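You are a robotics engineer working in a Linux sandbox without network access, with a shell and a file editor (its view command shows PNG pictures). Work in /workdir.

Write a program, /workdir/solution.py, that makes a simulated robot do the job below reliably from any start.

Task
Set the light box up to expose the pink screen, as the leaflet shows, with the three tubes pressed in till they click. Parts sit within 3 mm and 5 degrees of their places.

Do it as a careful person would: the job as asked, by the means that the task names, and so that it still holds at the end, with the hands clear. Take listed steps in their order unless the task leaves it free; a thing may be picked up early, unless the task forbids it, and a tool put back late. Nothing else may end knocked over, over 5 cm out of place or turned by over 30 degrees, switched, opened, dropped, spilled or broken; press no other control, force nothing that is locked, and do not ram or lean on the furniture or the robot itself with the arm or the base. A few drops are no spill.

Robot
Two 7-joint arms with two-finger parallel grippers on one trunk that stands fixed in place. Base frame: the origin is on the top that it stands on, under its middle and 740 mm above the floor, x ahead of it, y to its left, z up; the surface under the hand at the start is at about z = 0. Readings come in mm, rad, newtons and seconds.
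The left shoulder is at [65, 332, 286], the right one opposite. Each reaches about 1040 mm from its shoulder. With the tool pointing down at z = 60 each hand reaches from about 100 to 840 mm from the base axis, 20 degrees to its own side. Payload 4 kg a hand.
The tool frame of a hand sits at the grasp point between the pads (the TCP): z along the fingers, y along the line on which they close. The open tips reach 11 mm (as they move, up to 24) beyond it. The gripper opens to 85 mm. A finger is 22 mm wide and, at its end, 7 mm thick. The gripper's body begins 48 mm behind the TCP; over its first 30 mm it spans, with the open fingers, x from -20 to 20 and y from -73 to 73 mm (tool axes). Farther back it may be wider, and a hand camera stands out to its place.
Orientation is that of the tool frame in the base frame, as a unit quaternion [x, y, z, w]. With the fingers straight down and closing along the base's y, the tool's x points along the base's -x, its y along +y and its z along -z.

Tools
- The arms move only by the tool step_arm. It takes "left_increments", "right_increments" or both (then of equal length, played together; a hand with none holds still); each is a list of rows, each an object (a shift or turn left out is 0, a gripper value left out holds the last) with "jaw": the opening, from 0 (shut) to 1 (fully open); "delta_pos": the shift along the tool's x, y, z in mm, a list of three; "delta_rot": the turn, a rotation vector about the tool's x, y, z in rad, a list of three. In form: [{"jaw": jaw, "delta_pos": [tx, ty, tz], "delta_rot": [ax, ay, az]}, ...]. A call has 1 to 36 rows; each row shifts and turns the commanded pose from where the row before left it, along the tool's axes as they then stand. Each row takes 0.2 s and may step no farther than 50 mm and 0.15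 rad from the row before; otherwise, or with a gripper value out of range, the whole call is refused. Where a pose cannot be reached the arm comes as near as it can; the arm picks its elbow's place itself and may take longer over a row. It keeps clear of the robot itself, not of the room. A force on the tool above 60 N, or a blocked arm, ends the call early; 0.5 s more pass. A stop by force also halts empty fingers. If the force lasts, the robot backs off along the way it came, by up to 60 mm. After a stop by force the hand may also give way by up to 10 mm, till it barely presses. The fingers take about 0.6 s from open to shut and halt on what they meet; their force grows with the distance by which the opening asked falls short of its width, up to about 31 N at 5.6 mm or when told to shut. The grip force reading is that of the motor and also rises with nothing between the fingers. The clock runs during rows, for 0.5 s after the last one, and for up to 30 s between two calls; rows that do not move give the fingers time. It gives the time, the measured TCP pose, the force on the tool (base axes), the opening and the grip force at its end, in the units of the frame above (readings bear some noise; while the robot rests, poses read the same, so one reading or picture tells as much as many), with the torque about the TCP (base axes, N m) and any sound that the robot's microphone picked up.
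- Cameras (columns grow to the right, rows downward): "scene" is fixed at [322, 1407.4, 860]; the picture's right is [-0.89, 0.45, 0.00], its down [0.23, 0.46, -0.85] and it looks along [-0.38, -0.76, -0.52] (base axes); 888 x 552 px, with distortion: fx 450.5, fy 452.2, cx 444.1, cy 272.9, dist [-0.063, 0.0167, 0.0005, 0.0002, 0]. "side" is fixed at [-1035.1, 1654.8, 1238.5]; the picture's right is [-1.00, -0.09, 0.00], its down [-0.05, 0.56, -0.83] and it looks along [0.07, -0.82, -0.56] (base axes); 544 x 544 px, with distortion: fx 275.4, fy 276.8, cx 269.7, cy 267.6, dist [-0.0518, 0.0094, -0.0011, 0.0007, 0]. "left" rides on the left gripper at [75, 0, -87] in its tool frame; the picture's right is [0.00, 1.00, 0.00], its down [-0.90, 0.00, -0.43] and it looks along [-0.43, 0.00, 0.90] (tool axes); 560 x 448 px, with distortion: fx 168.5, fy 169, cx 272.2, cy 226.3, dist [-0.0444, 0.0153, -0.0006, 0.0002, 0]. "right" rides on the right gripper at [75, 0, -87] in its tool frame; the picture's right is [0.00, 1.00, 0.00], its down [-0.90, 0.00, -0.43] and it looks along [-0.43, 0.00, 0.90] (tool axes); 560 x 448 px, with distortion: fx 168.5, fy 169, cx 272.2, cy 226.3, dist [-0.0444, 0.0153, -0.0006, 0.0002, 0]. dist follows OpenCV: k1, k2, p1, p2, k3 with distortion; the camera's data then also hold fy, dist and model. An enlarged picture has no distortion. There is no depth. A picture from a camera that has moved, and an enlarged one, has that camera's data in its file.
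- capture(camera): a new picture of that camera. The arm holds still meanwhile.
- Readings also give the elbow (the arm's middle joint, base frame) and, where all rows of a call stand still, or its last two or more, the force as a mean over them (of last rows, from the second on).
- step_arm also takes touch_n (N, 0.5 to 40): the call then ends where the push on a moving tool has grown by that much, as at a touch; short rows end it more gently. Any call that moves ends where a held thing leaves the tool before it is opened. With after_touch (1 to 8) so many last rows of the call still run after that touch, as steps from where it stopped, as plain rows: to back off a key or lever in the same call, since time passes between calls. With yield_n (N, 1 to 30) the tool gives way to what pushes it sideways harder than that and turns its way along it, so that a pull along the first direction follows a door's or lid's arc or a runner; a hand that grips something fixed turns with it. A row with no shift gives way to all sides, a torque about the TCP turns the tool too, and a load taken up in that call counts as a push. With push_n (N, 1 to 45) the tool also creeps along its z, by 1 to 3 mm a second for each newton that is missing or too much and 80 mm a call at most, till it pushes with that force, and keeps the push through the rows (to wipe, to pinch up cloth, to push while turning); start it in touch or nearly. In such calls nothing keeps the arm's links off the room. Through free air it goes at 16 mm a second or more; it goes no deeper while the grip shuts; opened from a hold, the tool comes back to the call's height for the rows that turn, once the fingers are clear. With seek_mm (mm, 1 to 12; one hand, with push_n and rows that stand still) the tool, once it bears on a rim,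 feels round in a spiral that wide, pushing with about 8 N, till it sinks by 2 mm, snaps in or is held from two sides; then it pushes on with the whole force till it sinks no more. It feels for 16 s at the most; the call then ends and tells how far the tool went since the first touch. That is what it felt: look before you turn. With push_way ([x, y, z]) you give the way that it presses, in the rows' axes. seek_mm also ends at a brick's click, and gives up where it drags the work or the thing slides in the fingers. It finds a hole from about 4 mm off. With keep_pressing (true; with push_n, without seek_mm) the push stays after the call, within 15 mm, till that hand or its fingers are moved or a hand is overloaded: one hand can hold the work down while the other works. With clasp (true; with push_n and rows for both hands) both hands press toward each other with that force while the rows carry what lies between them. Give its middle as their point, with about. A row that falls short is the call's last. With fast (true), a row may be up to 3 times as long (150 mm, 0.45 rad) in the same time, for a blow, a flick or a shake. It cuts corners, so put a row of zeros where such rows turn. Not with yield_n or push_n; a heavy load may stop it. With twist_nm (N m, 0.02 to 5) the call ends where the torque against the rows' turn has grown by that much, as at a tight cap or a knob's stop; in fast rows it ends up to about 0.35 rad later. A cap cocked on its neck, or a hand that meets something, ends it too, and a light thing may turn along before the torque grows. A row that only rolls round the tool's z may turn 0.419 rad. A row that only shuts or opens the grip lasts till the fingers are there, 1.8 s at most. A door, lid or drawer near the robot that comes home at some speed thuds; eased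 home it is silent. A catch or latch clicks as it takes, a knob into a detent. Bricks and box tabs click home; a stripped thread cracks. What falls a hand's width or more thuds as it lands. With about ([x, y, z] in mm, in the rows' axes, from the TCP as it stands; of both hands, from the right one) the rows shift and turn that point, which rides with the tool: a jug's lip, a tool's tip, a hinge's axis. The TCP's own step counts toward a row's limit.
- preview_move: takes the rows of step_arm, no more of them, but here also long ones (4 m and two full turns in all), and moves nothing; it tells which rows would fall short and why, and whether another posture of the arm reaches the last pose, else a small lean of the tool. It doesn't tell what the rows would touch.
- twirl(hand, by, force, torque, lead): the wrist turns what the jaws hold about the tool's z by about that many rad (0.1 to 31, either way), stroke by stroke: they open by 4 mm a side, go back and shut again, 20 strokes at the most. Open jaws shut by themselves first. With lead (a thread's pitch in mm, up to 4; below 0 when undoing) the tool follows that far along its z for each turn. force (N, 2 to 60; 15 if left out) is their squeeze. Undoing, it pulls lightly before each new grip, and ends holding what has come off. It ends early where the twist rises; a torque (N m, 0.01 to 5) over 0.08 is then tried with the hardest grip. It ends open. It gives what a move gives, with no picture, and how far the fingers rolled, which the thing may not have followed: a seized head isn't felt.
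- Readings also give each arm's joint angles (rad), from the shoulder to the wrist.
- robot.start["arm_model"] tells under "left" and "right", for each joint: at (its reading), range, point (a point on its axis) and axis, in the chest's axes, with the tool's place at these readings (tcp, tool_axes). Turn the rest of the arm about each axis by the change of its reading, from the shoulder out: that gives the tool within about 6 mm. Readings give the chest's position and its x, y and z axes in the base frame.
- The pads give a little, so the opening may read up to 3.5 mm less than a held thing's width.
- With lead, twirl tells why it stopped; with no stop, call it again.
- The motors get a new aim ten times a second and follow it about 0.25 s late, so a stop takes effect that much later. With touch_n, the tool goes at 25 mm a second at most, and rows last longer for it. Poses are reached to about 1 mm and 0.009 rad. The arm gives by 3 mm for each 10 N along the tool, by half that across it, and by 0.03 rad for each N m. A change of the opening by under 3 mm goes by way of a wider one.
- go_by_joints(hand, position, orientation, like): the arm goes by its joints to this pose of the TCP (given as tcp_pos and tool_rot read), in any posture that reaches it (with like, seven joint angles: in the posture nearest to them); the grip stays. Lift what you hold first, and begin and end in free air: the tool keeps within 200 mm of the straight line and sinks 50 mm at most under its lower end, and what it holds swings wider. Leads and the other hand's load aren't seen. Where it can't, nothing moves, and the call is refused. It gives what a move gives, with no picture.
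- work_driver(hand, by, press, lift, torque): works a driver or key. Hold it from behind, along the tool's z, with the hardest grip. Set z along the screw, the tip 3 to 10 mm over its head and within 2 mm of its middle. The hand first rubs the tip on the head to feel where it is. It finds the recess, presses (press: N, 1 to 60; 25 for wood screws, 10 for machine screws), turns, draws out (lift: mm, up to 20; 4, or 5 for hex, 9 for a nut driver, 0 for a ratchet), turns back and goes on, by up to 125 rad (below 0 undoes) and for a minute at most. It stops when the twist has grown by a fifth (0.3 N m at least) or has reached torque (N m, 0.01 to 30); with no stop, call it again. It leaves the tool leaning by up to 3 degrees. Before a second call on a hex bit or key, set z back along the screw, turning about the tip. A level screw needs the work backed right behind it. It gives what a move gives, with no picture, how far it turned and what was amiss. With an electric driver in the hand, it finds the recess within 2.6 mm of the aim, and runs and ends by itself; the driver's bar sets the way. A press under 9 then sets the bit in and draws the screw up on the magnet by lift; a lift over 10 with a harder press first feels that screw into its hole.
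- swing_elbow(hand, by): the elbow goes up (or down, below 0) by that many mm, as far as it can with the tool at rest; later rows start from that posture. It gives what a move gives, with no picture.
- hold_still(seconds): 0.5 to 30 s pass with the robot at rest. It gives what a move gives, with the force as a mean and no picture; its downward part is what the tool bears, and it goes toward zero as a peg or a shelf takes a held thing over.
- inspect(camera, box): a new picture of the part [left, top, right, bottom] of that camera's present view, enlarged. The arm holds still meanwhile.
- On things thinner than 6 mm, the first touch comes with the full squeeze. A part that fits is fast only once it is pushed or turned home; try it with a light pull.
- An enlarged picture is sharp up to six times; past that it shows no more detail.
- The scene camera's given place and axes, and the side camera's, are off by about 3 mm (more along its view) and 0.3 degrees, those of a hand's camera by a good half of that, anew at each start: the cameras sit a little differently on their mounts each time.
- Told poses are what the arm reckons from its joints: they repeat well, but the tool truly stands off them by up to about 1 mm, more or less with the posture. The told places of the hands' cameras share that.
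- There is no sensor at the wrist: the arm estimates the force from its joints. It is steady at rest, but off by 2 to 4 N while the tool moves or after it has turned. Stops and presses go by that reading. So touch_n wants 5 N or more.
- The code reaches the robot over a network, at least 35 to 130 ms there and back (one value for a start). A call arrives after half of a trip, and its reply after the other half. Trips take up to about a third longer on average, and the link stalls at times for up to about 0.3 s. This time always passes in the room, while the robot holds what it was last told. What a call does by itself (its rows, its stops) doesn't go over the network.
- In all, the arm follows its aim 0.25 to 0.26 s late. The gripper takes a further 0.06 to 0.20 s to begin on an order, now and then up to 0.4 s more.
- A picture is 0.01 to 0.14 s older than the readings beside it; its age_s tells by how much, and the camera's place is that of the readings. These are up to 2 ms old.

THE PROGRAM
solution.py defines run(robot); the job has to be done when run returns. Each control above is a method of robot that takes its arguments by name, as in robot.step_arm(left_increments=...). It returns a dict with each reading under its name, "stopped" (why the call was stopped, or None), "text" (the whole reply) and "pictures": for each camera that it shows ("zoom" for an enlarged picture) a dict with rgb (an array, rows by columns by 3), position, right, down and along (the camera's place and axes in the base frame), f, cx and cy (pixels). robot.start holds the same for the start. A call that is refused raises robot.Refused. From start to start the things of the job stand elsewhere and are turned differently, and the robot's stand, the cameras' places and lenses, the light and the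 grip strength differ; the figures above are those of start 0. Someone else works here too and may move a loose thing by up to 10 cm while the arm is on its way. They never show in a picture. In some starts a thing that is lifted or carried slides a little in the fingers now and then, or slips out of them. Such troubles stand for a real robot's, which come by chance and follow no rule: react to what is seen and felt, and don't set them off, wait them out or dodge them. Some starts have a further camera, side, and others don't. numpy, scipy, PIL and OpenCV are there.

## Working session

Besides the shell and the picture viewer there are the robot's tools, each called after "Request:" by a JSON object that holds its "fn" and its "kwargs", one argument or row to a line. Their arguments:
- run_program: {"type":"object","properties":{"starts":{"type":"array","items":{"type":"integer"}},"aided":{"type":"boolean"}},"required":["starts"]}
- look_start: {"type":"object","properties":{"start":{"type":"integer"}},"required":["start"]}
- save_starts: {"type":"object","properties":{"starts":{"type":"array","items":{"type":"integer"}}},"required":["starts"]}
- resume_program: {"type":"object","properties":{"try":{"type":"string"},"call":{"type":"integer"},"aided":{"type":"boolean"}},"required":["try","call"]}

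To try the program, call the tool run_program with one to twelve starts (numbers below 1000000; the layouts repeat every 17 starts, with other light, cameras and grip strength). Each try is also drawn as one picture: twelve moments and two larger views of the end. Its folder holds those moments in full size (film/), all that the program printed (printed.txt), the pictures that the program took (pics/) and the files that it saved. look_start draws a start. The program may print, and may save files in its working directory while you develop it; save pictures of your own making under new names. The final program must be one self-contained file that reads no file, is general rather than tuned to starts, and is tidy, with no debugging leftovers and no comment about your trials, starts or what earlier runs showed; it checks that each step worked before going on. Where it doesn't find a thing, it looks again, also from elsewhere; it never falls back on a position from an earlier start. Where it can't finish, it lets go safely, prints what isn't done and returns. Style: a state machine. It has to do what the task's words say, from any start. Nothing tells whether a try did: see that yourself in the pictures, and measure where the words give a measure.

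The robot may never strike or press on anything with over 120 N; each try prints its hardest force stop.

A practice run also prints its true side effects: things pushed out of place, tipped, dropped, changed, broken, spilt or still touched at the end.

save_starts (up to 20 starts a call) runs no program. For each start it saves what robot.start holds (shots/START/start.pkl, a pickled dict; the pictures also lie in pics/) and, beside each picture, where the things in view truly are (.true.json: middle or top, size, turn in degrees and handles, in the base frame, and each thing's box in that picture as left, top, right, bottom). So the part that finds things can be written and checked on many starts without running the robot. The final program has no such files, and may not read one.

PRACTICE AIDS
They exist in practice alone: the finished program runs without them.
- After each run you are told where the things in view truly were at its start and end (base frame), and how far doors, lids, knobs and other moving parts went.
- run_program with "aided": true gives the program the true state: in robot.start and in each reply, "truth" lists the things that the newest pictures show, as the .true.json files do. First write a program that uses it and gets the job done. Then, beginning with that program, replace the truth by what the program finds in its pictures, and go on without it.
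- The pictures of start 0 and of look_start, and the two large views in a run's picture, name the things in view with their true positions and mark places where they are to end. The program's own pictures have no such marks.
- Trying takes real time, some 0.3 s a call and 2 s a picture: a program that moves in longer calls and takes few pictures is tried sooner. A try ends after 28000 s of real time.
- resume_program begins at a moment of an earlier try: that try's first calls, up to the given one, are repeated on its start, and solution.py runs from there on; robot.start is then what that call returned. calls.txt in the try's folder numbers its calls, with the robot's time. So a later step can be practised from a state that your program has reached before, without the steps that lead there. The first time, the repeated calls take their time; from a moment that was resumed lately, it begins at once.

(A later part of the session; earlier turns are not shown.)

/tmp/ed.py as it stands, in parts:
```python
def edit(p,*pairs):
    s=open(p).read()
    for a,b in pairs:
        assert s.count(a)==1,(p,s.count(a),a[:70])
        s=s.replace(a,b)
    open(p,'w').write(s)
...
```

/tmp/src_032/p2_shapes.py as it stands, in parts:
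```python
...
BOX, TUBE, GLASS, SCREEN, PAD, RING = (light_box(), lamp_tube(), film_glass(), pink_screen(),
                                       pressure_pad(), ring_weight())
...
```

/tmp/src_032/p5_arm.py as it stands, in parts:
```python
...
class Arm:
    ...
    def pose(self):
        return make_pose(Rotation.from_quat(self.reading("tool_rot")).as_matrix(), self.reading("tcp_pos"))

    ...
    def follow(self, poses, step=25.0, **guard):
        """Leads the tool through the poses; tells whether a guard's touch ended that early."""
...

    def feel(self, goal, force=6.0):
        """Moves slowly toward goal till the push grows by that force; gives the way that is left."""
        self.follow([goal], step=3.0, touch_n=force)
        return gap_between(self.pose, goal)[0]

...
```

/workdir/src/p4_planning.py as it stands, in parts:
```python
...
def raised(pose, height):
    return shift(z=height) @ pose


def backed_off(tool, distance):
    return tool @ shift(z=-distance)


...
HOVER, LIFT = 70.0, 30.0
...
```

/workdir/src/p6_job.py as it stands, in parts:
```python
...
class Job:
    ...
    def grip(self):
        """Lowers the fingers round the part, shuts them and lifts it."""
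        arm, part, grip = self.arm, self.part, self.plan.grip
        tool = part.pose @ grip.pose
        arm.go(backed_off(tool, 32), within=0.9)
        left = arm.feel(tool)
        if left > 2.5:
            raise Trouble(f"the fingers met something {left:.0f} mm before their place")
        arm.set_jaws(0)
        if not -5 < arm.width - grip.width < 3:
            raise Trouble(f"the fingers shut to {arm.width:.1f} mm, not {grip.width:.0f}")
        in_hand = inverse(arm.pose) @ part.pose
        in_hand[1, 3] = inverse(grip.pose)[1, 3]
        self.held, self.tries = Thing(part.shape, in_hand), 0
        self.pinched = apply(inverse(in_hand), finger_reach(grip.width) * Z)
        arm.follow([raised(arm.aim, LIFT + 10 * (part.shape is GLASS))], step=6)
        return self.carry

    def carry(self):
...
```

```bash
cd /workdir; cat src/p4_planning.py
```

```text
# ---------------------------------------------------------------- reach and clearance

def posture(hand, tool):
    """The arm's joint angles for that tool pose with the elbow up, or None if out of reach."""
    side = SIDES[hand]
    wrist = apply(tool, -309.5 * Z) - (60, side * 330, 286)
    span, heading = np.linalg.norm(wrist), np.arctan2(wrist[1], wrist[0])
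    if not 255 < span < 718:
        return None
    elbow = np.arccos((span ** 2 - 420 ** 2 - 314 ** 2) / (2 * 420 * 314))
    shoulder = np.arccos(wrist[2] / span) - np.arctan2(314 * np.sin(elbow), 420 + 314 * np.cos(elbow))
    rest = (turn(Z, heading) @ turn(Y, shoulder + elbow))[:3, :3].T @ tool[:3, :3]
    return np.array([-side * heading, shoulder, 0, elbow, side * np.arctan2(rest[1, 2], rest[0, 2]),
                     np.arccos(rest[2, 2].clip(-1, 1)), side * np.arctan2(-rest[2, 1], rest[2, 0])])


def strain(hand, tool):
    """How awkward that pose is for the arm: 0 when free, infinite at a joint's limit or by the robot itself."""
    joints, side = posture(hand, tool), SIDES[hand]
    if joints is None:
        return np.inf
    palm, wrist = apply(tool, [-60 * Z, -300 * Z])
    elbow = apply(shift(60, side * 330, 286) @ turn(Z, -side * joints[0]) @ turn(Y, joints[1]), 420 * Z)
    x, y, z = np.linspace(elbow, wrist, 9).T
    from_mast = np.hypot(x + z / 4 - 25, y).min()
    from_column = min(np.hypot(point[0] - 60, point[1] + side * 330) for point in (palm, wrist))
    nearness = np.array([ramp(abs(joints[0]), 1.7, 2.6), ramp(joints[3], 2.25, 2.5), ramp(joints[3], 0.9, 0.3),
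                         ramp(abs(joints[4]), 1.0, 2.4), ramp(joints[5], 0.45, 0.12), ramp(joints[5], 1.7, 2.0),
                         ramp(abs(joints[6]), 2.3, 2.85), ramp(from_column, 210, 138), ramp(from_mast, 135, 102)])
    return np.inf if nearness.max() >= 1 else 2 * (nearness ** 2).sum()


@lru_cache(maxsize=64)
def hand_points(opening):
    """Points all over the hand and wrist in the tool frame, and the room that each needs."""
    tip = finger_reach(opening)
    camera_parts = [((-56, -33), (-17, 17), (-122, -85)), ((40, 99), (-20, 20), (-140, -82)),
                    ((0, 80), (-46, 46), (-165, -140))]
    points = np.concatenate([grid(*block, step=4.5 if block[2][1] > tip - 10 else 13)
                             for block in gripper_blocks(opening) + camera_parts])
    wrist = -np.arange(125, 340, 20)[:, None] * Z
    room = np.r_[np.minimum(0.8 + 0.05 * (tip - points[:, 2]), 6), np.full(len(wrist), 48)]
    return np.r_[points, wrist], room


def room_around(points, things, needed=0.0):
    """The least room that these points have to spare over the table and beside the things."""
    gaps = [points[:, 2]] + [thing.distance(points) for thing in things]
    return float((np.min(gaps, 0) - needed).min())


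def hand_room(tool, opening, things):
    points, room = hand_points(round(opening))
    return room_around(apply(tool, points), things, room)


def raised(pose, height):
    return shift(z=height) @ pose


def backed_off(tool, distance):
    return tool @ shift(z=-distance)


def sweep(start, goal, long_way, timing, bulge):
    """Poses from start to goal; the tool turns about the vertical the short or the long way."""
    *_, z, w = Rotation.from_matrix(goal[:3, :3] @ start[:3, :3].T).as_quat(canonical=True)
    yaw = 2 * np.arctan2(z, w)
    yaw -= np.copysign(2 * np.pi, yaw) * long_way
    unturned = turn(Z, -yaw) @ goal
    distance, angle = gap_between(start, goal)
    poses = []
    for share in np.linspace(0, 1, int(max((distance + bulge) / 20, max(angle, abs(yaw)) / 0.1)) + 2):
        turned = np.interp(share, (0, 0.5, 1), (0, timing, 1))
        pose = turn(Z, yaw * turned) @ blend(start, unturned, turned)
        pose[:3, 3] = start[:3, 3] + share * (goal[:3, 3] - start[:3, 3]) + bulge * np.sin(np.pi * share) * X
        poses.append(pose)
    return poses


def route(hand, start, goal, opening, things, load=None):
    """Poses that lead the hand to goal, low but well clear of all things, or None.

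    load is the held thing in the tool frame. Near the ends, less room is asked where they have less.
    """
    def room(tool):
        spare = hand_room(tool, opening, things)
        return spare if load is None else min(spare, room_around(apply(tool @ load.pose, load.shape.skin), things))

    def clear(tool):
        eased = [spare - 2 + 0.1 * np.linalg.norm(tool[:2, 3] - end[:2, 3]) for end, spare in at_ends]
        return room(tool) > min(12.0, *eased)

    at_ends = [(start, room(start)), (goal, room(goal))]
    for extra in (0, 25, 50, 80, 120, 170):
        ends = [raised(pose, max(0, min(start[2, 3], goal[2, 3]) + extra - pose[2, 3])) for pose in (start, goal)]
        for bulge, timing, long_way in itertools.product((0, 80, 170, -70), (0.5, 0.1, 0.9), (0, 1)):
            poses = sweep(*ends, long_way, timing, bulge)
            if all(strain(hand, pose) < np.inf for pose in poses[2:]) and all(map(clear, poses)):
                return poses + [goal]
    return None


# ---------------------------------------------------------------- grips

Grip = namedtuple("Grip", "cost pose width opening")
Plan = namedtuple("Plan", "cost hand grip goal")
HOVER, LIFT = 70.0, 30.0

# For a toppled part: the (cost, pose) ways to put it down, and the turn that leaves it alike.
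RIGHTING = {RING: ([(0, np.eye(4)), (1, shift(z=12) @ turn(Y, 0.6)), (10, shift(z=21) @ AS_RING)], FLIP),
            PAD: ([(0, shift(z=28) @ turn(X, 0.6)), (1, shift(z=39) @ turn(X, 0.9))], turn(Z, np.pi))}


def grip_at(cost, point, yaw, depth, width, gap, pitch=0, roll=0):
    """A grip whose fingertips end depth beyond a point of the part; angles in degrees."""
    pose = (shift(*point) @ turn(Z, np.radians(yaw)) @ turn(X, np.radians(roll)) @ turn(Y, np.radians(180 + pitch))
            @ shift(z=depth - finger_reach(width)))
    return Grip(cost + (pitch / 16) ** 2 + (roll / 10) ** 2 + (gap < 5), pose, width, width + 2 * gap)


def deepest(depth, pitch):
    """The depth at which a leaning fingertip's lower corner goes that deep."""
    return (depth - 11 * abs(np.sin(np.radians(pitch)))) / np.cos(np.radians(pitch))


def tube_grips(gap):
    return [grip_at((x / 22) ** 2 + 0.8 * (5.5 - depth), (x, 0, 0), yaw, deepest(depth, pitch), 15, gap, pitch, roll)
            for x in (0, 12, -12, 24, -24, 38, -38, 52, -52, 64, -64) for yaw in (0, 180) for depth in (5.5, 3)
            for pitch in (0, 12, -12, 24, -24, 38, -38) for roll in (0, 12, -12)]


def bar_grips(cost, y, top, depth, width, gap):
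    """Across either long bar of a frame, whose middles lie at plus and minus y."""
    return [grip_at(cost + (x / 12) ** 2, (x, side * y, top), yaw, deepest(depth, pitch), width, gap, pitch)
            for side in (1, -1) for yaw in (0, 180) for x in (0, 12, -12, 25, -25) for pitch in (0, 12, -12, 24, -24)]


def glass_grips(gap):
    """Mainly across a corner of the frame, since the glass's weight can lever a bar out of a weak grip."""
    return bar_grips(12, 79, GLASS.top, 10.4, 12, gap) + [
        grip_at(0.5 * (y < 0) + abs(pitch) / 5, (x * 104.8, y * 74.5, GLASS.top), yaw - x * y * 55,
                deepest(10.2, pitch), 36.8, gap, pitch)
        for x in (1, -1) for y in (1, -1) for yaw in (0, 180) for pitch in (0, 10, -10)]


def screen_grips(gap):
    return bar_grips(0, 61.5, SCREEN.top, 11.3, 20, gap)


def pad_grips(gap):
    """By a peg; and for a toppled pad, by a long edge."""
    by_peg = [grip_at(0.3 * (1 - side * np.cos(np.radians(yaw))), (side * PEG_X, 0, PEG_TOP - 15), yaw,
                      deepest(17, pitch), 15.4, gap, pitch)
              for side in (1, -1) for yaw in range(0, 360, 30) for pitch in range(-45, 46, 15)]
    on_edge = [grip_at(12 + (x / 25) ** 2, (x, 0, 49.6), yaw, 24, PAD_TOP, gap, pitch)
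               for x in (0, 25, -25, 50, -50) for yaw in (0, 180) for pitch in (0, 20, -20, 40, -40)]
    return by_peg + [grip._replace(pose=shift(z=PAD_TOP / 2) @ turn(X, side * np.pi / 2) @ grip.pose)
                     for grip in on_edge for side in (1, -1)]


def ring_grips(gap):
    """From above; and for a ring on its side, across it or by its faces."""
    standing = [grip_at(0.2 * (11 - depth), (0, 0, 17), yaw, deepest(depth, pitch), 42, gap, pitch)
                for yaw in range(0, 360, 15) for depth in (11, 4) for pitch in range(-45, 46, 15)]
    across = [grip_at(8, (0, 0, 0), yaw, 10, 42, gap, pitch, roll)
              for yaw in (0, 180) for pitch in (0, 15, -15, 30, -30) for roll in (0, 15, -15)]
    by_faces = [grip_at(12, (0, 0, 0), yaw, 8, 28, gap, pitch) for yaw in (90, 270) for pitch in (0, 20, -20, 40, -40)]
    lying = [grip._replace(pose=inverse(AS_RING) @ grip.pose) for grip in across + by_faces]
    return standing + lying


@lru_cache(maxsize=None)
def grips_for(shape):
    """The ways to hold a part, the best first, each with a wide and a narrow gap beside the open fingers."""
    grips = {TUBE: tube_grips, GLASS: glass_grips, SCREEN: screen_grips, PAD: pad_grips, RING: ring_grips}[shape]
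    return sorted(grips(8) + grips(3.5), key=lambda grip: grip.cost)


def rolled_upright(pose, down=-Z):
    """A tube's pose rolled about its length so that its z is as opposed to down as it can be."""
    side = unit(np.cross(pose[:3, 0], down))
    return make_pose(np.stack([pose[:3, 0], side, np.cross(pose[:3, 0], side)], 1), pose[:3, 3])


def toppled(shape, pose):
    """Whether the part lies so that it has to be set upright before it can go to its seat."""
    return shape is RING and abs(pose[2, 2]) < 0.55 or shape is PAD and pose[2, 2] < 0.3


def alike_poses(shape, pose):
    """The poses in which the part lies just as it does at pose."""
    if shape is RING and toppled(shape, pose):
        return [pose, pose @ FLIP]
    yaws = range(0, 360, 30) if shape is RING else (0,) if shape in (GLASS, BOX) else (0, 180)
    return [pose @ turn(Z, np.radians(yaw)) for yaw in yaws]


def tool_for(shape, goal, grip_pose):
    """The tool's pose that brings a part held so to goal; a tube is rolled till the tool stands upright."""
    if shape is TUBE:
        goal = goal @ inverse(rolled_upright(np.eye(4), grip_pose[:3, 2]))
    return goal @ grip_pose


def visit_cost(hand, tool, opening, things, rises, lifted=()):
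    """How awkward it is to come to that tool pose and to rise from it; infinite if the hand cannot.

    What is lifted is only in the way while the hand comes.
    """
    coming, leaving = [tool, backed_off(tool, HOVER)], [raised(tool, rises), raised(tool, rises / 2)]
    cost, all_things = max(strain(hand, pose) for pose in coming + leaving[:1]), [*lifted, *things]
    if (cost == np.inf or any(hand_room(pose, opening, all_things) < 0 for pose in coming)
            or any(hand_room(pose, opening, things) < 0 for pose in leaving)):
        return np.inf
    beside = [raised(tool, 2) @ shift(step, step) for step in (2, -2)]
    return cost + 1.5 * any(hand_room(pose, opening, all_things) < 0 for pose in beside)


def best_goal(hand, part, grip, goals, things, budget):
    """The cheapest (cost, pose) within the budget of the goals to which the part can be carried in that grip."""
    best = (budget, None)
    lifted, load = raised(part.pose @ grip.pose, LIFT), Thing(part.shape, inverse(grip.pose))
    for cost, goal in goals:
        tool = tool_for(part.shape, goal, grip.pose)
        cost += visit_cost(hand, tool, grip.width + 8, things, HOVER) if cost < best[0] else 0
        if cost < best[0] and route(hand, lifted, raised(tool, HOVER), grip.width, things, load):
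            best = (cost, goal)
    return best


def plan_move(part, goals, others, ready=None, shunned=()):
    """The best hand, grip and goal for moving the part to one of the (cost, pose) goals, or None.

    The ready hand is preferred. Grips near a shunned (hand, tool pose), where something went wrong, cost more.
    """
    best = Plan(np.inf, None, None, None)
    for grip in grips_for(part.shape):
        if grip.cost >= best.cost:
            break
        tool = part.pose @ grip.pose
        alike = [hand for hand, pose in shunned if np.all(np.less(gap_between(tool, pose), (20, 0.5)))]
        for hand, side in SIDES.items():
            cost = grip.cost + 1.5 * alike.count(hand) + 0.4 * (hand != ready) + max(0, -side * tool[1, 3] / 300)
            cost += visit_cost(hand, tool, grip.opening, others, LIFT, [part]) if cost < best.cost else 0
            if cost < best.cost - 0.05:
                extra, goal = best_goal(hand, part, grip, goals, others, best.cost - cost)
                best = best if goal is None else Plan(cost + extra, hand, grip, goal)
    return best if best.hand else None


def staging_goals(part, others):
    """(cost, pose) places near the box, on the table or a board, where the part can be put down.

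    A toppled part is best set upright, or on its edge so that it tips onto its underside.
    """
    heights = relief(others)
    near, around = (cv2.dilate(heights, np.ones((size, size))) for size in (13, 41))
    box = next(thing for thing in others if thing.shape is BOX)
    goals = []
    for x, y, yaw in itertools.product(range(170, 500, 30), range(-330, 331, 30), range(0, 360, 45)):
        pose = shift(x, box.position[1] + y) @ turn(Z, np.radians(yaw))
        cells = cells_of(apply(pose, part.shape.supports))
        uneven = np.ptp(heights[cells]) > 2
        if near[cells].max() < BOARD_TOP + 2 and not (uneven and part.shape in (TUBE, RING)):
            cost = gap_between(pose, part.pose)[0] / 300 + 2 * uneven + 2 * (around[cells].max() > BOARD_TOP + 2)
            goals.append((cost, raised(pose, heights[cells].max() - part.shape.bounds[2, 0])))
    goals = sorted(goals, key=lambda goal: goal[0])[:80]
    if not toppled(part.shape, part.pose):
        return goals
    ways, flip = RIGHTING[part.shape]
    return [(cost + extra, pose @ way @ alike) for extra, way in ways
            for cost, pose in goals for alike in (np.eye(4), flip)]


def grip_cost(part, others):
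    """The cost of the best grip that a hand has room for."""
    return next((grip.cost for grip in grips_for(part.shape) for hand in HANDS
                 if visit_cost(hand, part.pose @ grip.pose, grip.opening, others, LIFT, [part]) < np.inf), np.inf)


def push_starts(flat, others):
    """(cost, hand, tool pose), the best first, of shut fingers behind the -x end of a tube that lies at flat."""
    starts = []
    for yaw, skew, aside, roll in itertools.product((0, 90, 180, 270), (0, 15, -15), (0, 5, -5, 9, -9, 12, -12),
                                                    (0, 10, -10, 20, -20)):
        behind = TUBE.bounds[0, 1] + (16 if yaw % 180 == 0 else 18) + abs(skew) / 8
        depth = 3 - abs(roll) / 6
        start = flat @ turn(X, np.radians(roll)) @ grip_at(0, (-behind, aside, 0), yaw + skew, depth, 0, 0).pose
        if hand_room(start, 0, others) > 0:
            cost = (aside / 6) ** 2 + abs(roll) / 10 + abs(skew) / 15 + (yaw % 180 > 0)
            starts += [(cost + visit_cost(hand, start, 0, others, LIFT), hand, start) for hand in HANDS]
    return sorted((start for start in starts if start[0] < np.inf), key=lambda start: start[0])


def plan_push(tube, others):
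    """(hand, start, end) of the best push with shut fingers that slides a hemmed-in tube along its length."""
    tall = [thing for thing in others if thing.shape not in (TUBE_BOARD, PAD_BOARD, TUBE)]
    best = (np.inf, None)
    for way in (0, np.pi):
        flat = shift(*tube.position) @ turn(Z, yaw_of(tube.pose) + way)
        starts = push_starts(flat, others)[:12]
        for length in (40, 80, 120, 160, 200) if starts else ():
            slide = [shift(*(share * length * flat[:3, 0])) for share in np.linspace(0, 1, 7)]
            if min(thing.distance(apply(step @ tube.pose, TUBE.skin)).min() for step in slide for thing in tall) < -1.5:
                break
            afterwards = length / 40 + grip_cost(Thing(TUBE, slide[-1] @ tube.pose), others)
            for cost, hand, start in starts:
                cost += afterwards + max(visit_cost(hand, step @ start, 0, others, LIFT) for step in slide[1:])
                best = min(best, (cost, (hand, start, slide[-1] @ start)), key=lambda pair: pair[0])
    return best[1]
```

```bash
cd /workdir; grep -n "" runs/032_start106/log.txt | grep -v "fit#\|search#" | sed -n 95,215p | cut -c1-220
```

```text
136:  213.8 r step 2 [216.7, 298.8, 133.8] F[0.5, -0.2, 1.3] w30.8 G0 q3=-0.0 q7=-2.2 e573 
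137:== survey tube cpu 32
138:  215.7 r step 6 [252.9, 255.0, 249.8] F[-0.3, 0.3, -0.2] w30.8 G0 q3=0.0 q7=-2.2 e621 
139:  217.3 r step 2J [253.0, 255.1, 249.7] F[-0.7, -0.1, -0.1] w85.3 G0 q3=0.0 q7=-2.2 e620 
140:  219.5 r go_b 0 [290.3, -80.2, 289.6] F[-0.6, 0.3, 1.1] w85.3 G0 q3=0.0 q7=-2.4 e704 
141:  223.1 r go_b 0 [289.5, -280.5, 289.8] F[-0.3, 2.1, 0.3] w85.3 G0 q3=-0.0 q7=-1.8 e702 
142:  227.2 r go_b 0 [290.1, -480.7, 290.3] F[1.2, 1.0, 0.0] w85.3 G0 q3=0.1 q7=-1.0 e706 
143:  232.4 r go_b 0 [200.2, -189.7, 290.0] F[0.9, 0.1, 0.7] w85.3 G0 q3=-0.0 q7=-0.8 e694 
144:  240.8 r go_b 0 [80.0, -545.0, 339.9] F[1.2, 0.3, 1.2] w85.3 G0 q3=0.1 q7=1.5 e696 
145:  252.6 l go_b 0 [290.2, 80.3, 290.3] F[-2.5, -4.7, 0.5] w85.3 G0 q3=-0.1 q7=-2.4 e704 
146:  256.2 l go_b 0 [289.8, 280.7, 289.8] F[-2.8, -5.5, 0.0] w85.3 G0 q3=-0.0 q7=-1.8 e702 
147:  260.3 l go_b 0 [289.9, 479.9, 290.1] F[-1.8, -4.5, 1.9] w85.3 G0 q3=0.1 q7=-1.0 e706 
148:  265.6 l go_b 0 [199.8, 190.2, 289.7] F[-1.9, -7.0, 2.1] w85.3 G0 q3=-0.0 q7=-0.8 e694 
159:   BELIEF [([94.0, 355.0, 9.0], 41, 1, 0.56)]
160:== choose tube cpu 64
161:   plan tube [ 93.8 354.5   8.6] yaw 40.6 tilt -1.1 sc 0.56 left cost 9.3 at [15.1 -0.   4. ] lean 38 open 31  [317.3  65.   29.9]
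162:== approach tube cpu 65
163:  298.0 l step 2J [199.9, 190.2, 289.6] F[-2.7, -6.6, 1.5] w30.8 G0 q3=-0.0 q7=-0.8 e694 
164:  302.1 l go_b 0 [287.6, 448.3, 250.0] F[-2.5, -5.1, 0.6] w30.8 G0 q3=0.0 q7=-0.1 e663 
165:  304.2 l step 7 [209.9, 381.2, 124.0] F[-2.5, -4.4, 0.7] w30.8 G0 q3=0.0 q7=-0.1 e649 
167:  307.8 l step 6 [138.1, 392.8, 66.0] F[-2.3, -4.9, 1.5] w30.8 G0 q3=0.0 q7=0.0 e618 
170:== grip tube cpu 68
171:  311.7 l step 1 [133.4, 387.1, 56.7] F[-1.8, -5.8, 1.0] w30.8 G0 q3=0.0 q7=0.0 e608 
172:  314.4 l step 11 T6 [118.4, 373.7, 32.1] F[-0.6, -0.1, 0.3] w30.8 G0 q3=0.0 q7=0.0 e583 
173:  315.8 l step 2J [118.3, 373.8, 32.2] F[-0.8, 0.2, 0.1] w15.1 G36 q3=0.0 q7=0.0 e583 
174:  316.6 l step 5 [118.3, 373.8, 32.2] F[-0.7, -0.2, 0.3] w15.1 G36 q3=0.0 q7=0.0 e583 
175:== carry tube cpu 68
178:!! TROUBLE no way to carry the tube
179:== recover tube cpu 68
180:  320.1 l step 5 [118.3, 373.8, 32.2] F[-0.5, -0.2, 0.0] w15.1 G36 q3=0.0 q7=0.0 e583 
181:  322.0 l step 24 T6 [118.3, 373.8, 32.2] F[0.1, -0.3, 0.6] w15.1 G36 q3=0.0 q7=0.0 e583 TOUCH
182:  323.2 l step 2J [118.2, 373.7, 32.1] F[0.0, -0.6, -0.1] w24.0 G0 q3=0.0 q7=0.0 e583 
183:  324.5 l step 4 [130.2, 384.5, 50.6] F[-1.0, 0.2, 0.4] w24.0 G0 q3=0.0 q7=0.0 e603 
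184:  325.5 l step 2 [152.3, 402.8, 86.3] F[-0.6, 0.5, -0.9] w24.0 G0 q3=0.1 q7=0.0 e630 
185:== survey tube cpu 69
186:  327.9 l step 9 [256.4, 491.5, 249.6] F[0.0, 1.5, -0.9] w24.0 G0 q3=0.1 q7=0.0 e661 
187:  329.4 l step 2J [257.0, 491.6, 249.2] F[-0.2, 1.4, -1.3] w84.8 G0 q3=0.1 q7=0.0 e661 
188:  337.0 l go_b 0 [420.0, -39.8, 289.8] F[0.1, 0.7, 0.2] w84.8 G0 q3=0.0 q7=-2.4 e652 
189:  339.9 l go_b 0 [419.7, 160.4, 290.3] F[1.0, 0.7, 0.5] w84.8 G0 q3=0.0 q7=-2.0 e695 
190:  343.2 l go_b 0 [419.9, 360.4, 289.6] F[-0.2, 1.6, -0.4] w84.8 G0 q3=0.0 q7=-1.5 e702 
191:  347.2 l go_b 0 [329.9, 70.0, 289.8] F[1.1, -1.1, 1.2] w84.8 G0 q3=-0.0 q7=-0.8 e700 
192:  355.5 l go_b 0 [80.3, 544.6, 340.0] F[-0.3, -1.3, 0.7] w84.8 G0 q3=0.0 q7=1.5 e696 
193:  367.2 r go_b 0 [419.8, 39.6, 289.9] F[1.2, 0.1, 0.3] w85.3 G0 q3=0.0 q7=-2.4 e653 
194:  370.2 r go_b 0 [419.5, -160.8, 290.9] F[1.2, 0.2, -0.5] w85.3 G0 q3=0.0 q7=-2.0 e695 
195:  373.6 r go_b 0 [419.7, -360.6, 290.0] F[-0.2, 1.1, 1.2] w85.3 G0 q3=0.1 q7=-1.5 e702 
196:  377.6 r go_b 0 [329.6, -69.5, 289.6] F[1.8, -0.3, 1.3] w85.3 G0 q3=-0.0 q7=-0.8 e700 
206:   BELIEF [([93.0, 355.0, 7.0], 39, 0, 0.56)]
207:== choose tube cpu 87
208:   plan tube [ 93.3 355.4   7.4] yaw 38.9 tilt -0.1 sc 0.56 left cost 11.4 at [15.1 -0.   4. ] lean 38 open 31  [317.3  65.1  30.1]
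209:== approach tube cpu 87
210:  403.9 r go_b 0 [80.0, -545.2, 340.1] F[1.4, 0.2, 1.1] w85.3 G0 q3=0.1 q7=1.5 e696 
211:  405.4 l step 2J [79.7, 544.4, 339.8] F[-0.6, -1.3, 1.4] w31.3 G0 q3=0.1 q7=1.5 e695 
212:  410.7 l go_b 0 [285.4, 439.8, 250.1] F[0.5, 0.9, -0.2] w31.3 G0 q3=-0.0 q7=-0.1 e667 
213:  412.6 l step 7 [208.2, 377.6, 124.6] F[0.4, 0.6, 0.2] w31.3 G0 q3=-0.0 q7=-0.1 e651 
215:  416.3 l step 6 [138.1, 391.1, 65.5] F[0.6, 0.7, 1.1] w31.3 G0 q3=0.0 q7=0.0 e621 
218:== grip tube cpu 90
219:  420.1 l step 1 [134.0, 386.4, 56.2] F[0.5, 0.5, 1.1] w31.3 G0 q3=0.0 q7=0.0 e611 
220:  422.8 l step 11 T6 [118.2, 373.9, 31.5] F[-0.3, 0.4, -0.3] w31.3 G0 q3=0.0 q7=0.0 e586 
221:  424.1 l step 2J [118.1, 374.0, 31.5] F[-0.3, 0.3, -0.3] w15.1 G36 q3=0.0 q7=0.0 e586 
222:  424.9 l step 5 [117.9, 373.8, 32.3] F[-0.7, 0.5, -0.4] w15.1 G36 q3=0.0 q7=0.0 e587 
223:== carry tube cpu 90
226:!! TROUBLE no way to carry the tube
227:== recover tube cpu 91
228:  428.4 l step 5 [117.9, 373.8, 32.3] F[-0.7, 0.4, -0.6] w15.1 G36 q3=0.0 q7=0.0 e587 
229:  430.4 l step 24 T6 [117.6, 373.4, 31.5] F[0.1, 0.4, 0.5] w15.1 G36 q3=0.0 q7=0.0 e585 TOUCH
230:  431.5 l step 2J [118.1, 373.6, 31.3] F[0.1, 0.3, -0.2] w24.0 G0 q3=0.0 q7=0.0 e585 
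231:  432.9 l step 4 [130.1, 383.6, 49.8] F[0.0, -0.3, -0.5] w24.0 G0 q3=0.0 q7=0.0 e605 
232:  433.8 l step 2 [152.2, 401.2, 86.5] F[0.1, 0.3, 0.0] w24.0 G0 q3=0.1 q7=0.0 e634 
233:== survey tube cpu 91
234:  436.2 l step 9 [255.3, 483.4, 250.0] F[0.8, -0.7, -0.3] w24.0 G0 q3=0.1 q7=0.0 e666 
235:  437.7 l step 2J [255.1, 484.1, 249.8] F[0.8, -0.5, 0.0] w84.8 G0 q3=0.1 q7=0.0 e665 
236:  445.4 l go_b 0 [349.9, 20.1, 290.0] F[1.4, 0.2, -0.4] w84.8 G0 q3=-0.0 q7=-2.4 e688 
237:  448.6 l go_b 0 [349.8, 220.6, 289.8] F[1.2, -0.3, 0.1] w84.8 G0 q3=0.1 q7=-1.9 e706 
238:  452.6 l go_b 0 [350.2, 420.5, 289.9] F[0.8, -2.5, -0.2] w84.8 G0 q3=0.4 q7=-1.3 e707 
239:  456.2 l go_b 0 [259.8, 130.1, 290.3] F[-0.3, -1.3, -0.6] w84.8 G0 q3=-0.2 q7=-0.8 e706 
240:  464.6 l go_b 0 [80.4, 545.3, 339.8] F[-0.2, -2.0, 1.3] w84.8 G0 q3=0.1 q7=1.4 e695 
241:  476.4 r go_b 0 [350.0, -20.2, 290.3] F[0.9, -0.5, 1.4] w85.3 G0 q3=-0.0 q7=-2.4 e688 
242:  479.5 r go_b 0 [350.1, -220.3, 290.5] F[0.5, 0.1, -0.1] w85.3 G0 q3=0.1 q7=-1.9 e706 
243:  483.4 r go_b 0 [350.0, -419.9, 289.4] F[1.2, 0.3, 0.1] w85.3 G0 q3=0.4 q7=-1.3 e707 
244:  486.9 r go_b 0 [259.6, -130.0, 290.4] F[1.3, -0.1, 0.1] w85.3 G0 q3=-0.1 q7=-0.8 e706 
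254:   BELIEF [([94.0, 354.0, 8.0], 39, 1, 0.61)]
255:== choose tube cpu 109
256:   plan tube [ 94.  354.2   8.5] yaw 39.0 tilt -0.8 sc 0.61 left cost 12.7 at [15.1 -0.   4. ] lean 38 open 31  [317.2  65.3  29.7]
257:== approach tube cpu 109
258:  513.0 r go_b 0 [80.3, -545.1, 340.0] F[1.3, 0.1, 0.0] w85.3 G0 q3=0.1 q7=1.5 e695 
259:  514.5 l step 2J [80.5, 545.3, 339.7] F[0.0, -1.5, 0.8] w31.6 G0 q3=0.1 q7=1.4 e696 
260:  519.8 l go_b 0 [288.9, 441.1, 250.3] F[0.2, 0.4, 0.3] w31.6 G0 q3=0.0 q7=-0.1 e664 
261:  521.7 l step 7 [211.1, 378.5, 124.0] F[1.2, -0.1, -0.1] w31.6 G0 q3=-0.0 q7=-0.1 e649 
263:  525.3 l step 6 [140.3, 391.1, 65.4] F[0.9, 0.4, -0.4] w31.6 G0 q3=0.1 q7=0.0 e619 
266:== grip tube cpu 112
267:  529.1 l step 1 [133.9, 385.5, 55.7] F[1.4, 0.6, -1.0] w31.6 G0 q3=0.1 q7=0.0 e611 
268:  529.9 l step 1 [133.7, 385.4, 55.8] F[0.7, 0.4, -0.4] w31.6 G0 q3=0.1 q7=0.0 e610 
269:  532.6 l step 11 T6 [117.2, 373.2, 31.2] F[-1.2, 0.3, 0.9] w31.6 G0 q3=0.0 q7=0.1 e584 
270:  534.0 l step 2J [117.1, 373.2, 31.2] F[-1.1, 0.2, 0.9] w15.1 G36 q3=0.0 q7=0.1 e584 
271:  534.7 l step 5 [117.1, 373.2, 31.2] F[-1.2, 0.0, 1.0] w15.1 G36 q3=0.0 q7=0.1 e584 
272:== carry tube cpu 112
275:!! TROUBLE no way to carry the tube
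276:== recover tube cpu 113
277:  538.3 l step 5 [117.6, 373.3, 31.8] F[-1.1, 0.2, 0.6] w15.1 G36 q3=0.0 q7=0.1 e585 
278:  540.2 l step 24 T6 [116.9, 372.9, 30.8] F[-0.2, -0.3, 0.3] w15.1 G36 q3=0.0 q7=0.1 e584 TOUCH
279:  541.4 l step 2J [117.8, 373.2, 30.7] F[0.1, -0.7, -0.4] w24.0 G0 q3=0.0 q7=0.1 e584 
280:  542.7 l step 4 [129.3, 383.0, 49.7] F[0.3, -0.5, -0.4] w24.0 G0 q3=0.1 q7=0.1 e604 
281:  543.7 l step 2 [151.8, 401.1, 85.3] F[0.8, -0.8, -0.7] w24.0 G0 q3=0.1 q7=0.0 e632 
282:== survey tube cpu 114
283:  546.0 l step 9 [256.0, 485.5, 250.1] F[0.1, -0.9, -0.5] w24.0 G0 q3=0.1 q7=0.0 e664 
284:  547.4 l step 2J [256.1, 485.5, 250.1] F[0.0, -1.1, -0.4] w85.3 G0 q3=0.1 q7=0.0 e664 
285:  555.1 l go_b 0 [290.1, 80.2, 290.4] F[1.0, -0.8, 0.1] w85.3 G0 q3=-0.1 q7=-2.4 e704 
286:  558.7 l go_b 0 [289.8, 280.3, 290.1] F[0.9, -0.8, -0.7] w85.3 G0 q3=0.0 q7=-1.8 e702 
287:  562.8 l go_b 0 [290.3, 480.5, 290.4] F[1.2, -0.7, -0.8] w85.3 G0 q3=0.1 q7=-1.0 e706 
288:  568.0 l go_b 0 [199.3, 189.9, 290.5] F[0.2, -1.8, -0.6] w85.3 G0 q3=-0.0 q7=-0.8 e694 
289:  576.3 l go_b 0 [79.6, 544.5, 340.5] F[1.3, -2.5, 1.0] w85.3 G0 q3=0.1 q7=1.5 e695 
290:  588.1 r go_b 0 [290.0, -80.6, 289.9] F[1.2, -1.5, 1.5] w85.3 G0 q3=-0.1 q7=-2.4 e704 
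291:  591.8 r go_b 0 [290.1, -280.2, 289.9] F[0.2, 0.0, 1.0] w85.3 G0 q3=-0.0 q7=-1.8 e702 
292:  595.9 r go_b 0 [290.1, -480.1, 290.0] F[0.5, -0.4, 0.9] w85.3 G0 q3=0.1 q7=-1.0 e706 
293:  601.1 r go_b 0 [200.2, -190.4, 290.2] F[1.0, -0.7, 0.6] w85.3 G0 q3=-0.0 q7=-0.8 e694 
303:   BELIEF [([93.0, 355.0, 9.0], 39, 1, 0.64)]
304:== choose tube cpu 131
305:   plan tube [ 92.9 355.2   8.5] yaw 38.9 tilt -0.6 sc 0.64 left cost 14.3 at [15.1 -0.   4. ] lean 38 open 31  [317.3  65.1  29.8]
306:== approach tube cpu 132
307:  627.9 r go_b 0 [80.1, -545.0, 339.8] F[1.5, -0.4, -0.8] w85.3 G0 q3=0.1 q7=1.5 e696 
308:  629.3 l step 2J [79.8, 544.6, 340.4] F[0.5, -2.4, 0.1] w31.6 G0 q3=0.1 q7=1.5 e695 
```

```bash
cd /workdir; python - <<'E'
import sys; sys.path.insert(0,'dev')
from ed import edit
edit('src/p6_job.py',
("""        arm.follow([raised(arm.aim, LIFT + 10 * (part.shape is GLASS))], step=6)
        return self.carry
""","""        arm.lift(LIFT + 10 * (part.shape is GLASS))
        return self.carry
"""))
edit('src/p5_arm.py',
("""    def feel(self, goal, force=6.0):
""","""    def lift(self, height):
        \"\"\"Rises slowly by that height: straight up, or along the fingers where the robot itself is in the way.\"\"\"
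        self.follow([raised(self.aim, height)], step=6)
        left = self.aim[2, 3] - self.pose[2, 3]
        if left > 8:
            self.aim = self.pose
            self.follow([backed_off(self.aim, left / max(-self.aim[2, 2], 0.5))], step=6)

    def feel(self, goal, force=6.0):
"""))
E
ls runs/032_start106/world*; python dev/resume_world.py 032_106 2
```

```text
runs/032_start106/world01.pkl
runs/032_start106/world02.pkl
runs/032_start106/world03.pkl
runs/032_start106/world04.pkl
runs/032_start106/world05.pkl
runs/032_start106/world06.pkl
tube [('stand', [0.0, 0.0, 0.0], None), ('light box', [361.0, 65.0, -0.0], None), ('tube', [361.0, 65.0, 30.0], 0), ('tube', [405.0, 66.0, 31.0], 1), ('leaflet', [650.0, 69.0, 0.0], None), ('film glass', [443.0, 369.0, 9.0], None), ('screen', [461.0, -265.0, 8.0], None), ('pad', [180.0, -121.0, 5.0], None), ('tube', [94.0, 355.0, 9.0], None), ('ring', [294.0, -276.0, 9.0], None), ('ring', [74.0, -250.0, -0.0], None), ('tube board', [378.0, 369.0, -0.0], None), ('pad board', [371.0, -207.0, -0.0], None)]
```

Request:
{"fn": "resume_program", "kwargs": {
  "try": "032_start106",
  "call": 126
}}

```text
start 106: the program ran to its end; ended at 733 s after 367 calls; force stops 0; side effects: none; picture: runs/033_start106/film.png
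truly, at the start (base frame, mm): framed film glass middle [444.0, 368.0, 17.0], turned -90.0 degrees; coated screen middle [461.0, -264.0, 21.0], turned -3.0 degrees; pressure pad middle [177.0, -119.0, 40.0], turned 174.0 degrees; ring weight middle [74.0, -249.0, 14.0], turned 89.0 degrees; ring weight middle [294.0, -274.0, 23.0], turned 75.0 degrees; lamp tube middle [245.0, 370.0, 23.0], turned -90.0 degrees; lamp tube middle [171.0, 371.0, 8.0], turned -76.0 degrees; lamp tube middle [234.0, 110.0, 8.0], turned 104.0 degrees; tube board middle [379.0, 369.0, 12.0], turned -90.0 degrees; pad board middle [371.0, -206.0, 5.0], turned -92.0 degrees; light box leaflet middle [648.0, 70.0, 133.0], turned -90.0 degrees; light box middle [361.0, 65.0, 33.0], turned -90.0 degrees; blue t-shirt middle [380.0, 682.0, 36.0], its own corners (two of the hem, then the upper outer ends) [[301.0, 682.0, 2.0], [373.0, 693.0, 2.0], [428.0, 590.0, 1.0], [326.0, 765.0, 1.0]], the middle of its top edge [463.0, 669.0, 5.0], 19% lying open; yellow towel middle [618.0, -311.0, 26.0], its own corners [[628.0, -323.0, 3.0], [631.0, -422.0, 28.0], [616.0, -395.0, 52.0], [680.0, -198.0, 10.0]], 21% lying open
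truly, at the end (base frame, mm): framed film glass middle [361.0, 66.0, 60.0], turned -90.0 degrees; coated screen middle [362.0, 66.0, 69.0], turned 90.0 degrees; pressure pad middle [362.0, 65.0, 92.0], turned 90.0 degrees; ring weight middle [362.0, 28.0, 100.0], turned -92.0 degrees; ring weight middle [362.0, 104.0, 100.0], turned 165.0 degrees; lamp tube middle [361.0, 65.0, 30.0], turned -90.0 degrees; lamp tube middle [317.0, 65.0, 30.0], turned 90.0 degrees; lamp tube middle [405.0, 65.0, 30.0], turned 90.0 degrees; white tray middle [98.0, -630.0, 18.0], turned -90.0 degrees; folded blue t-shirt middle [130.0, 795.0, 31.0], turned -89.0 degrees; folded blue t-shirt middle [140.0, 799.0, 10.0], turned -91.0 degrees; folded green shorts middle [367.0, -620.0, 24.0], turned -89.0 degrees; folded green shorts middle [359.0, -623.0, 8.0], turned -91.0 degrees; blue t-shirt middle [380.0, 682.0, 36.0], its own corners (two of the hem, then the upper outer ends) [[301.0, 682.0, 2.0], [373.0, 693.0, 2.0], [428.0, 590.0, 1.0], [326.0, 765.0, 1.0]], the middle of its top edge [463.0, 669.0, 5.0], 19% lying open
the tube is in place
the film glass is in place
the screen is in place
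the pad is in place
the ring is in place
check: the ring does not sit right
the ring is in place
the light box is set up
```

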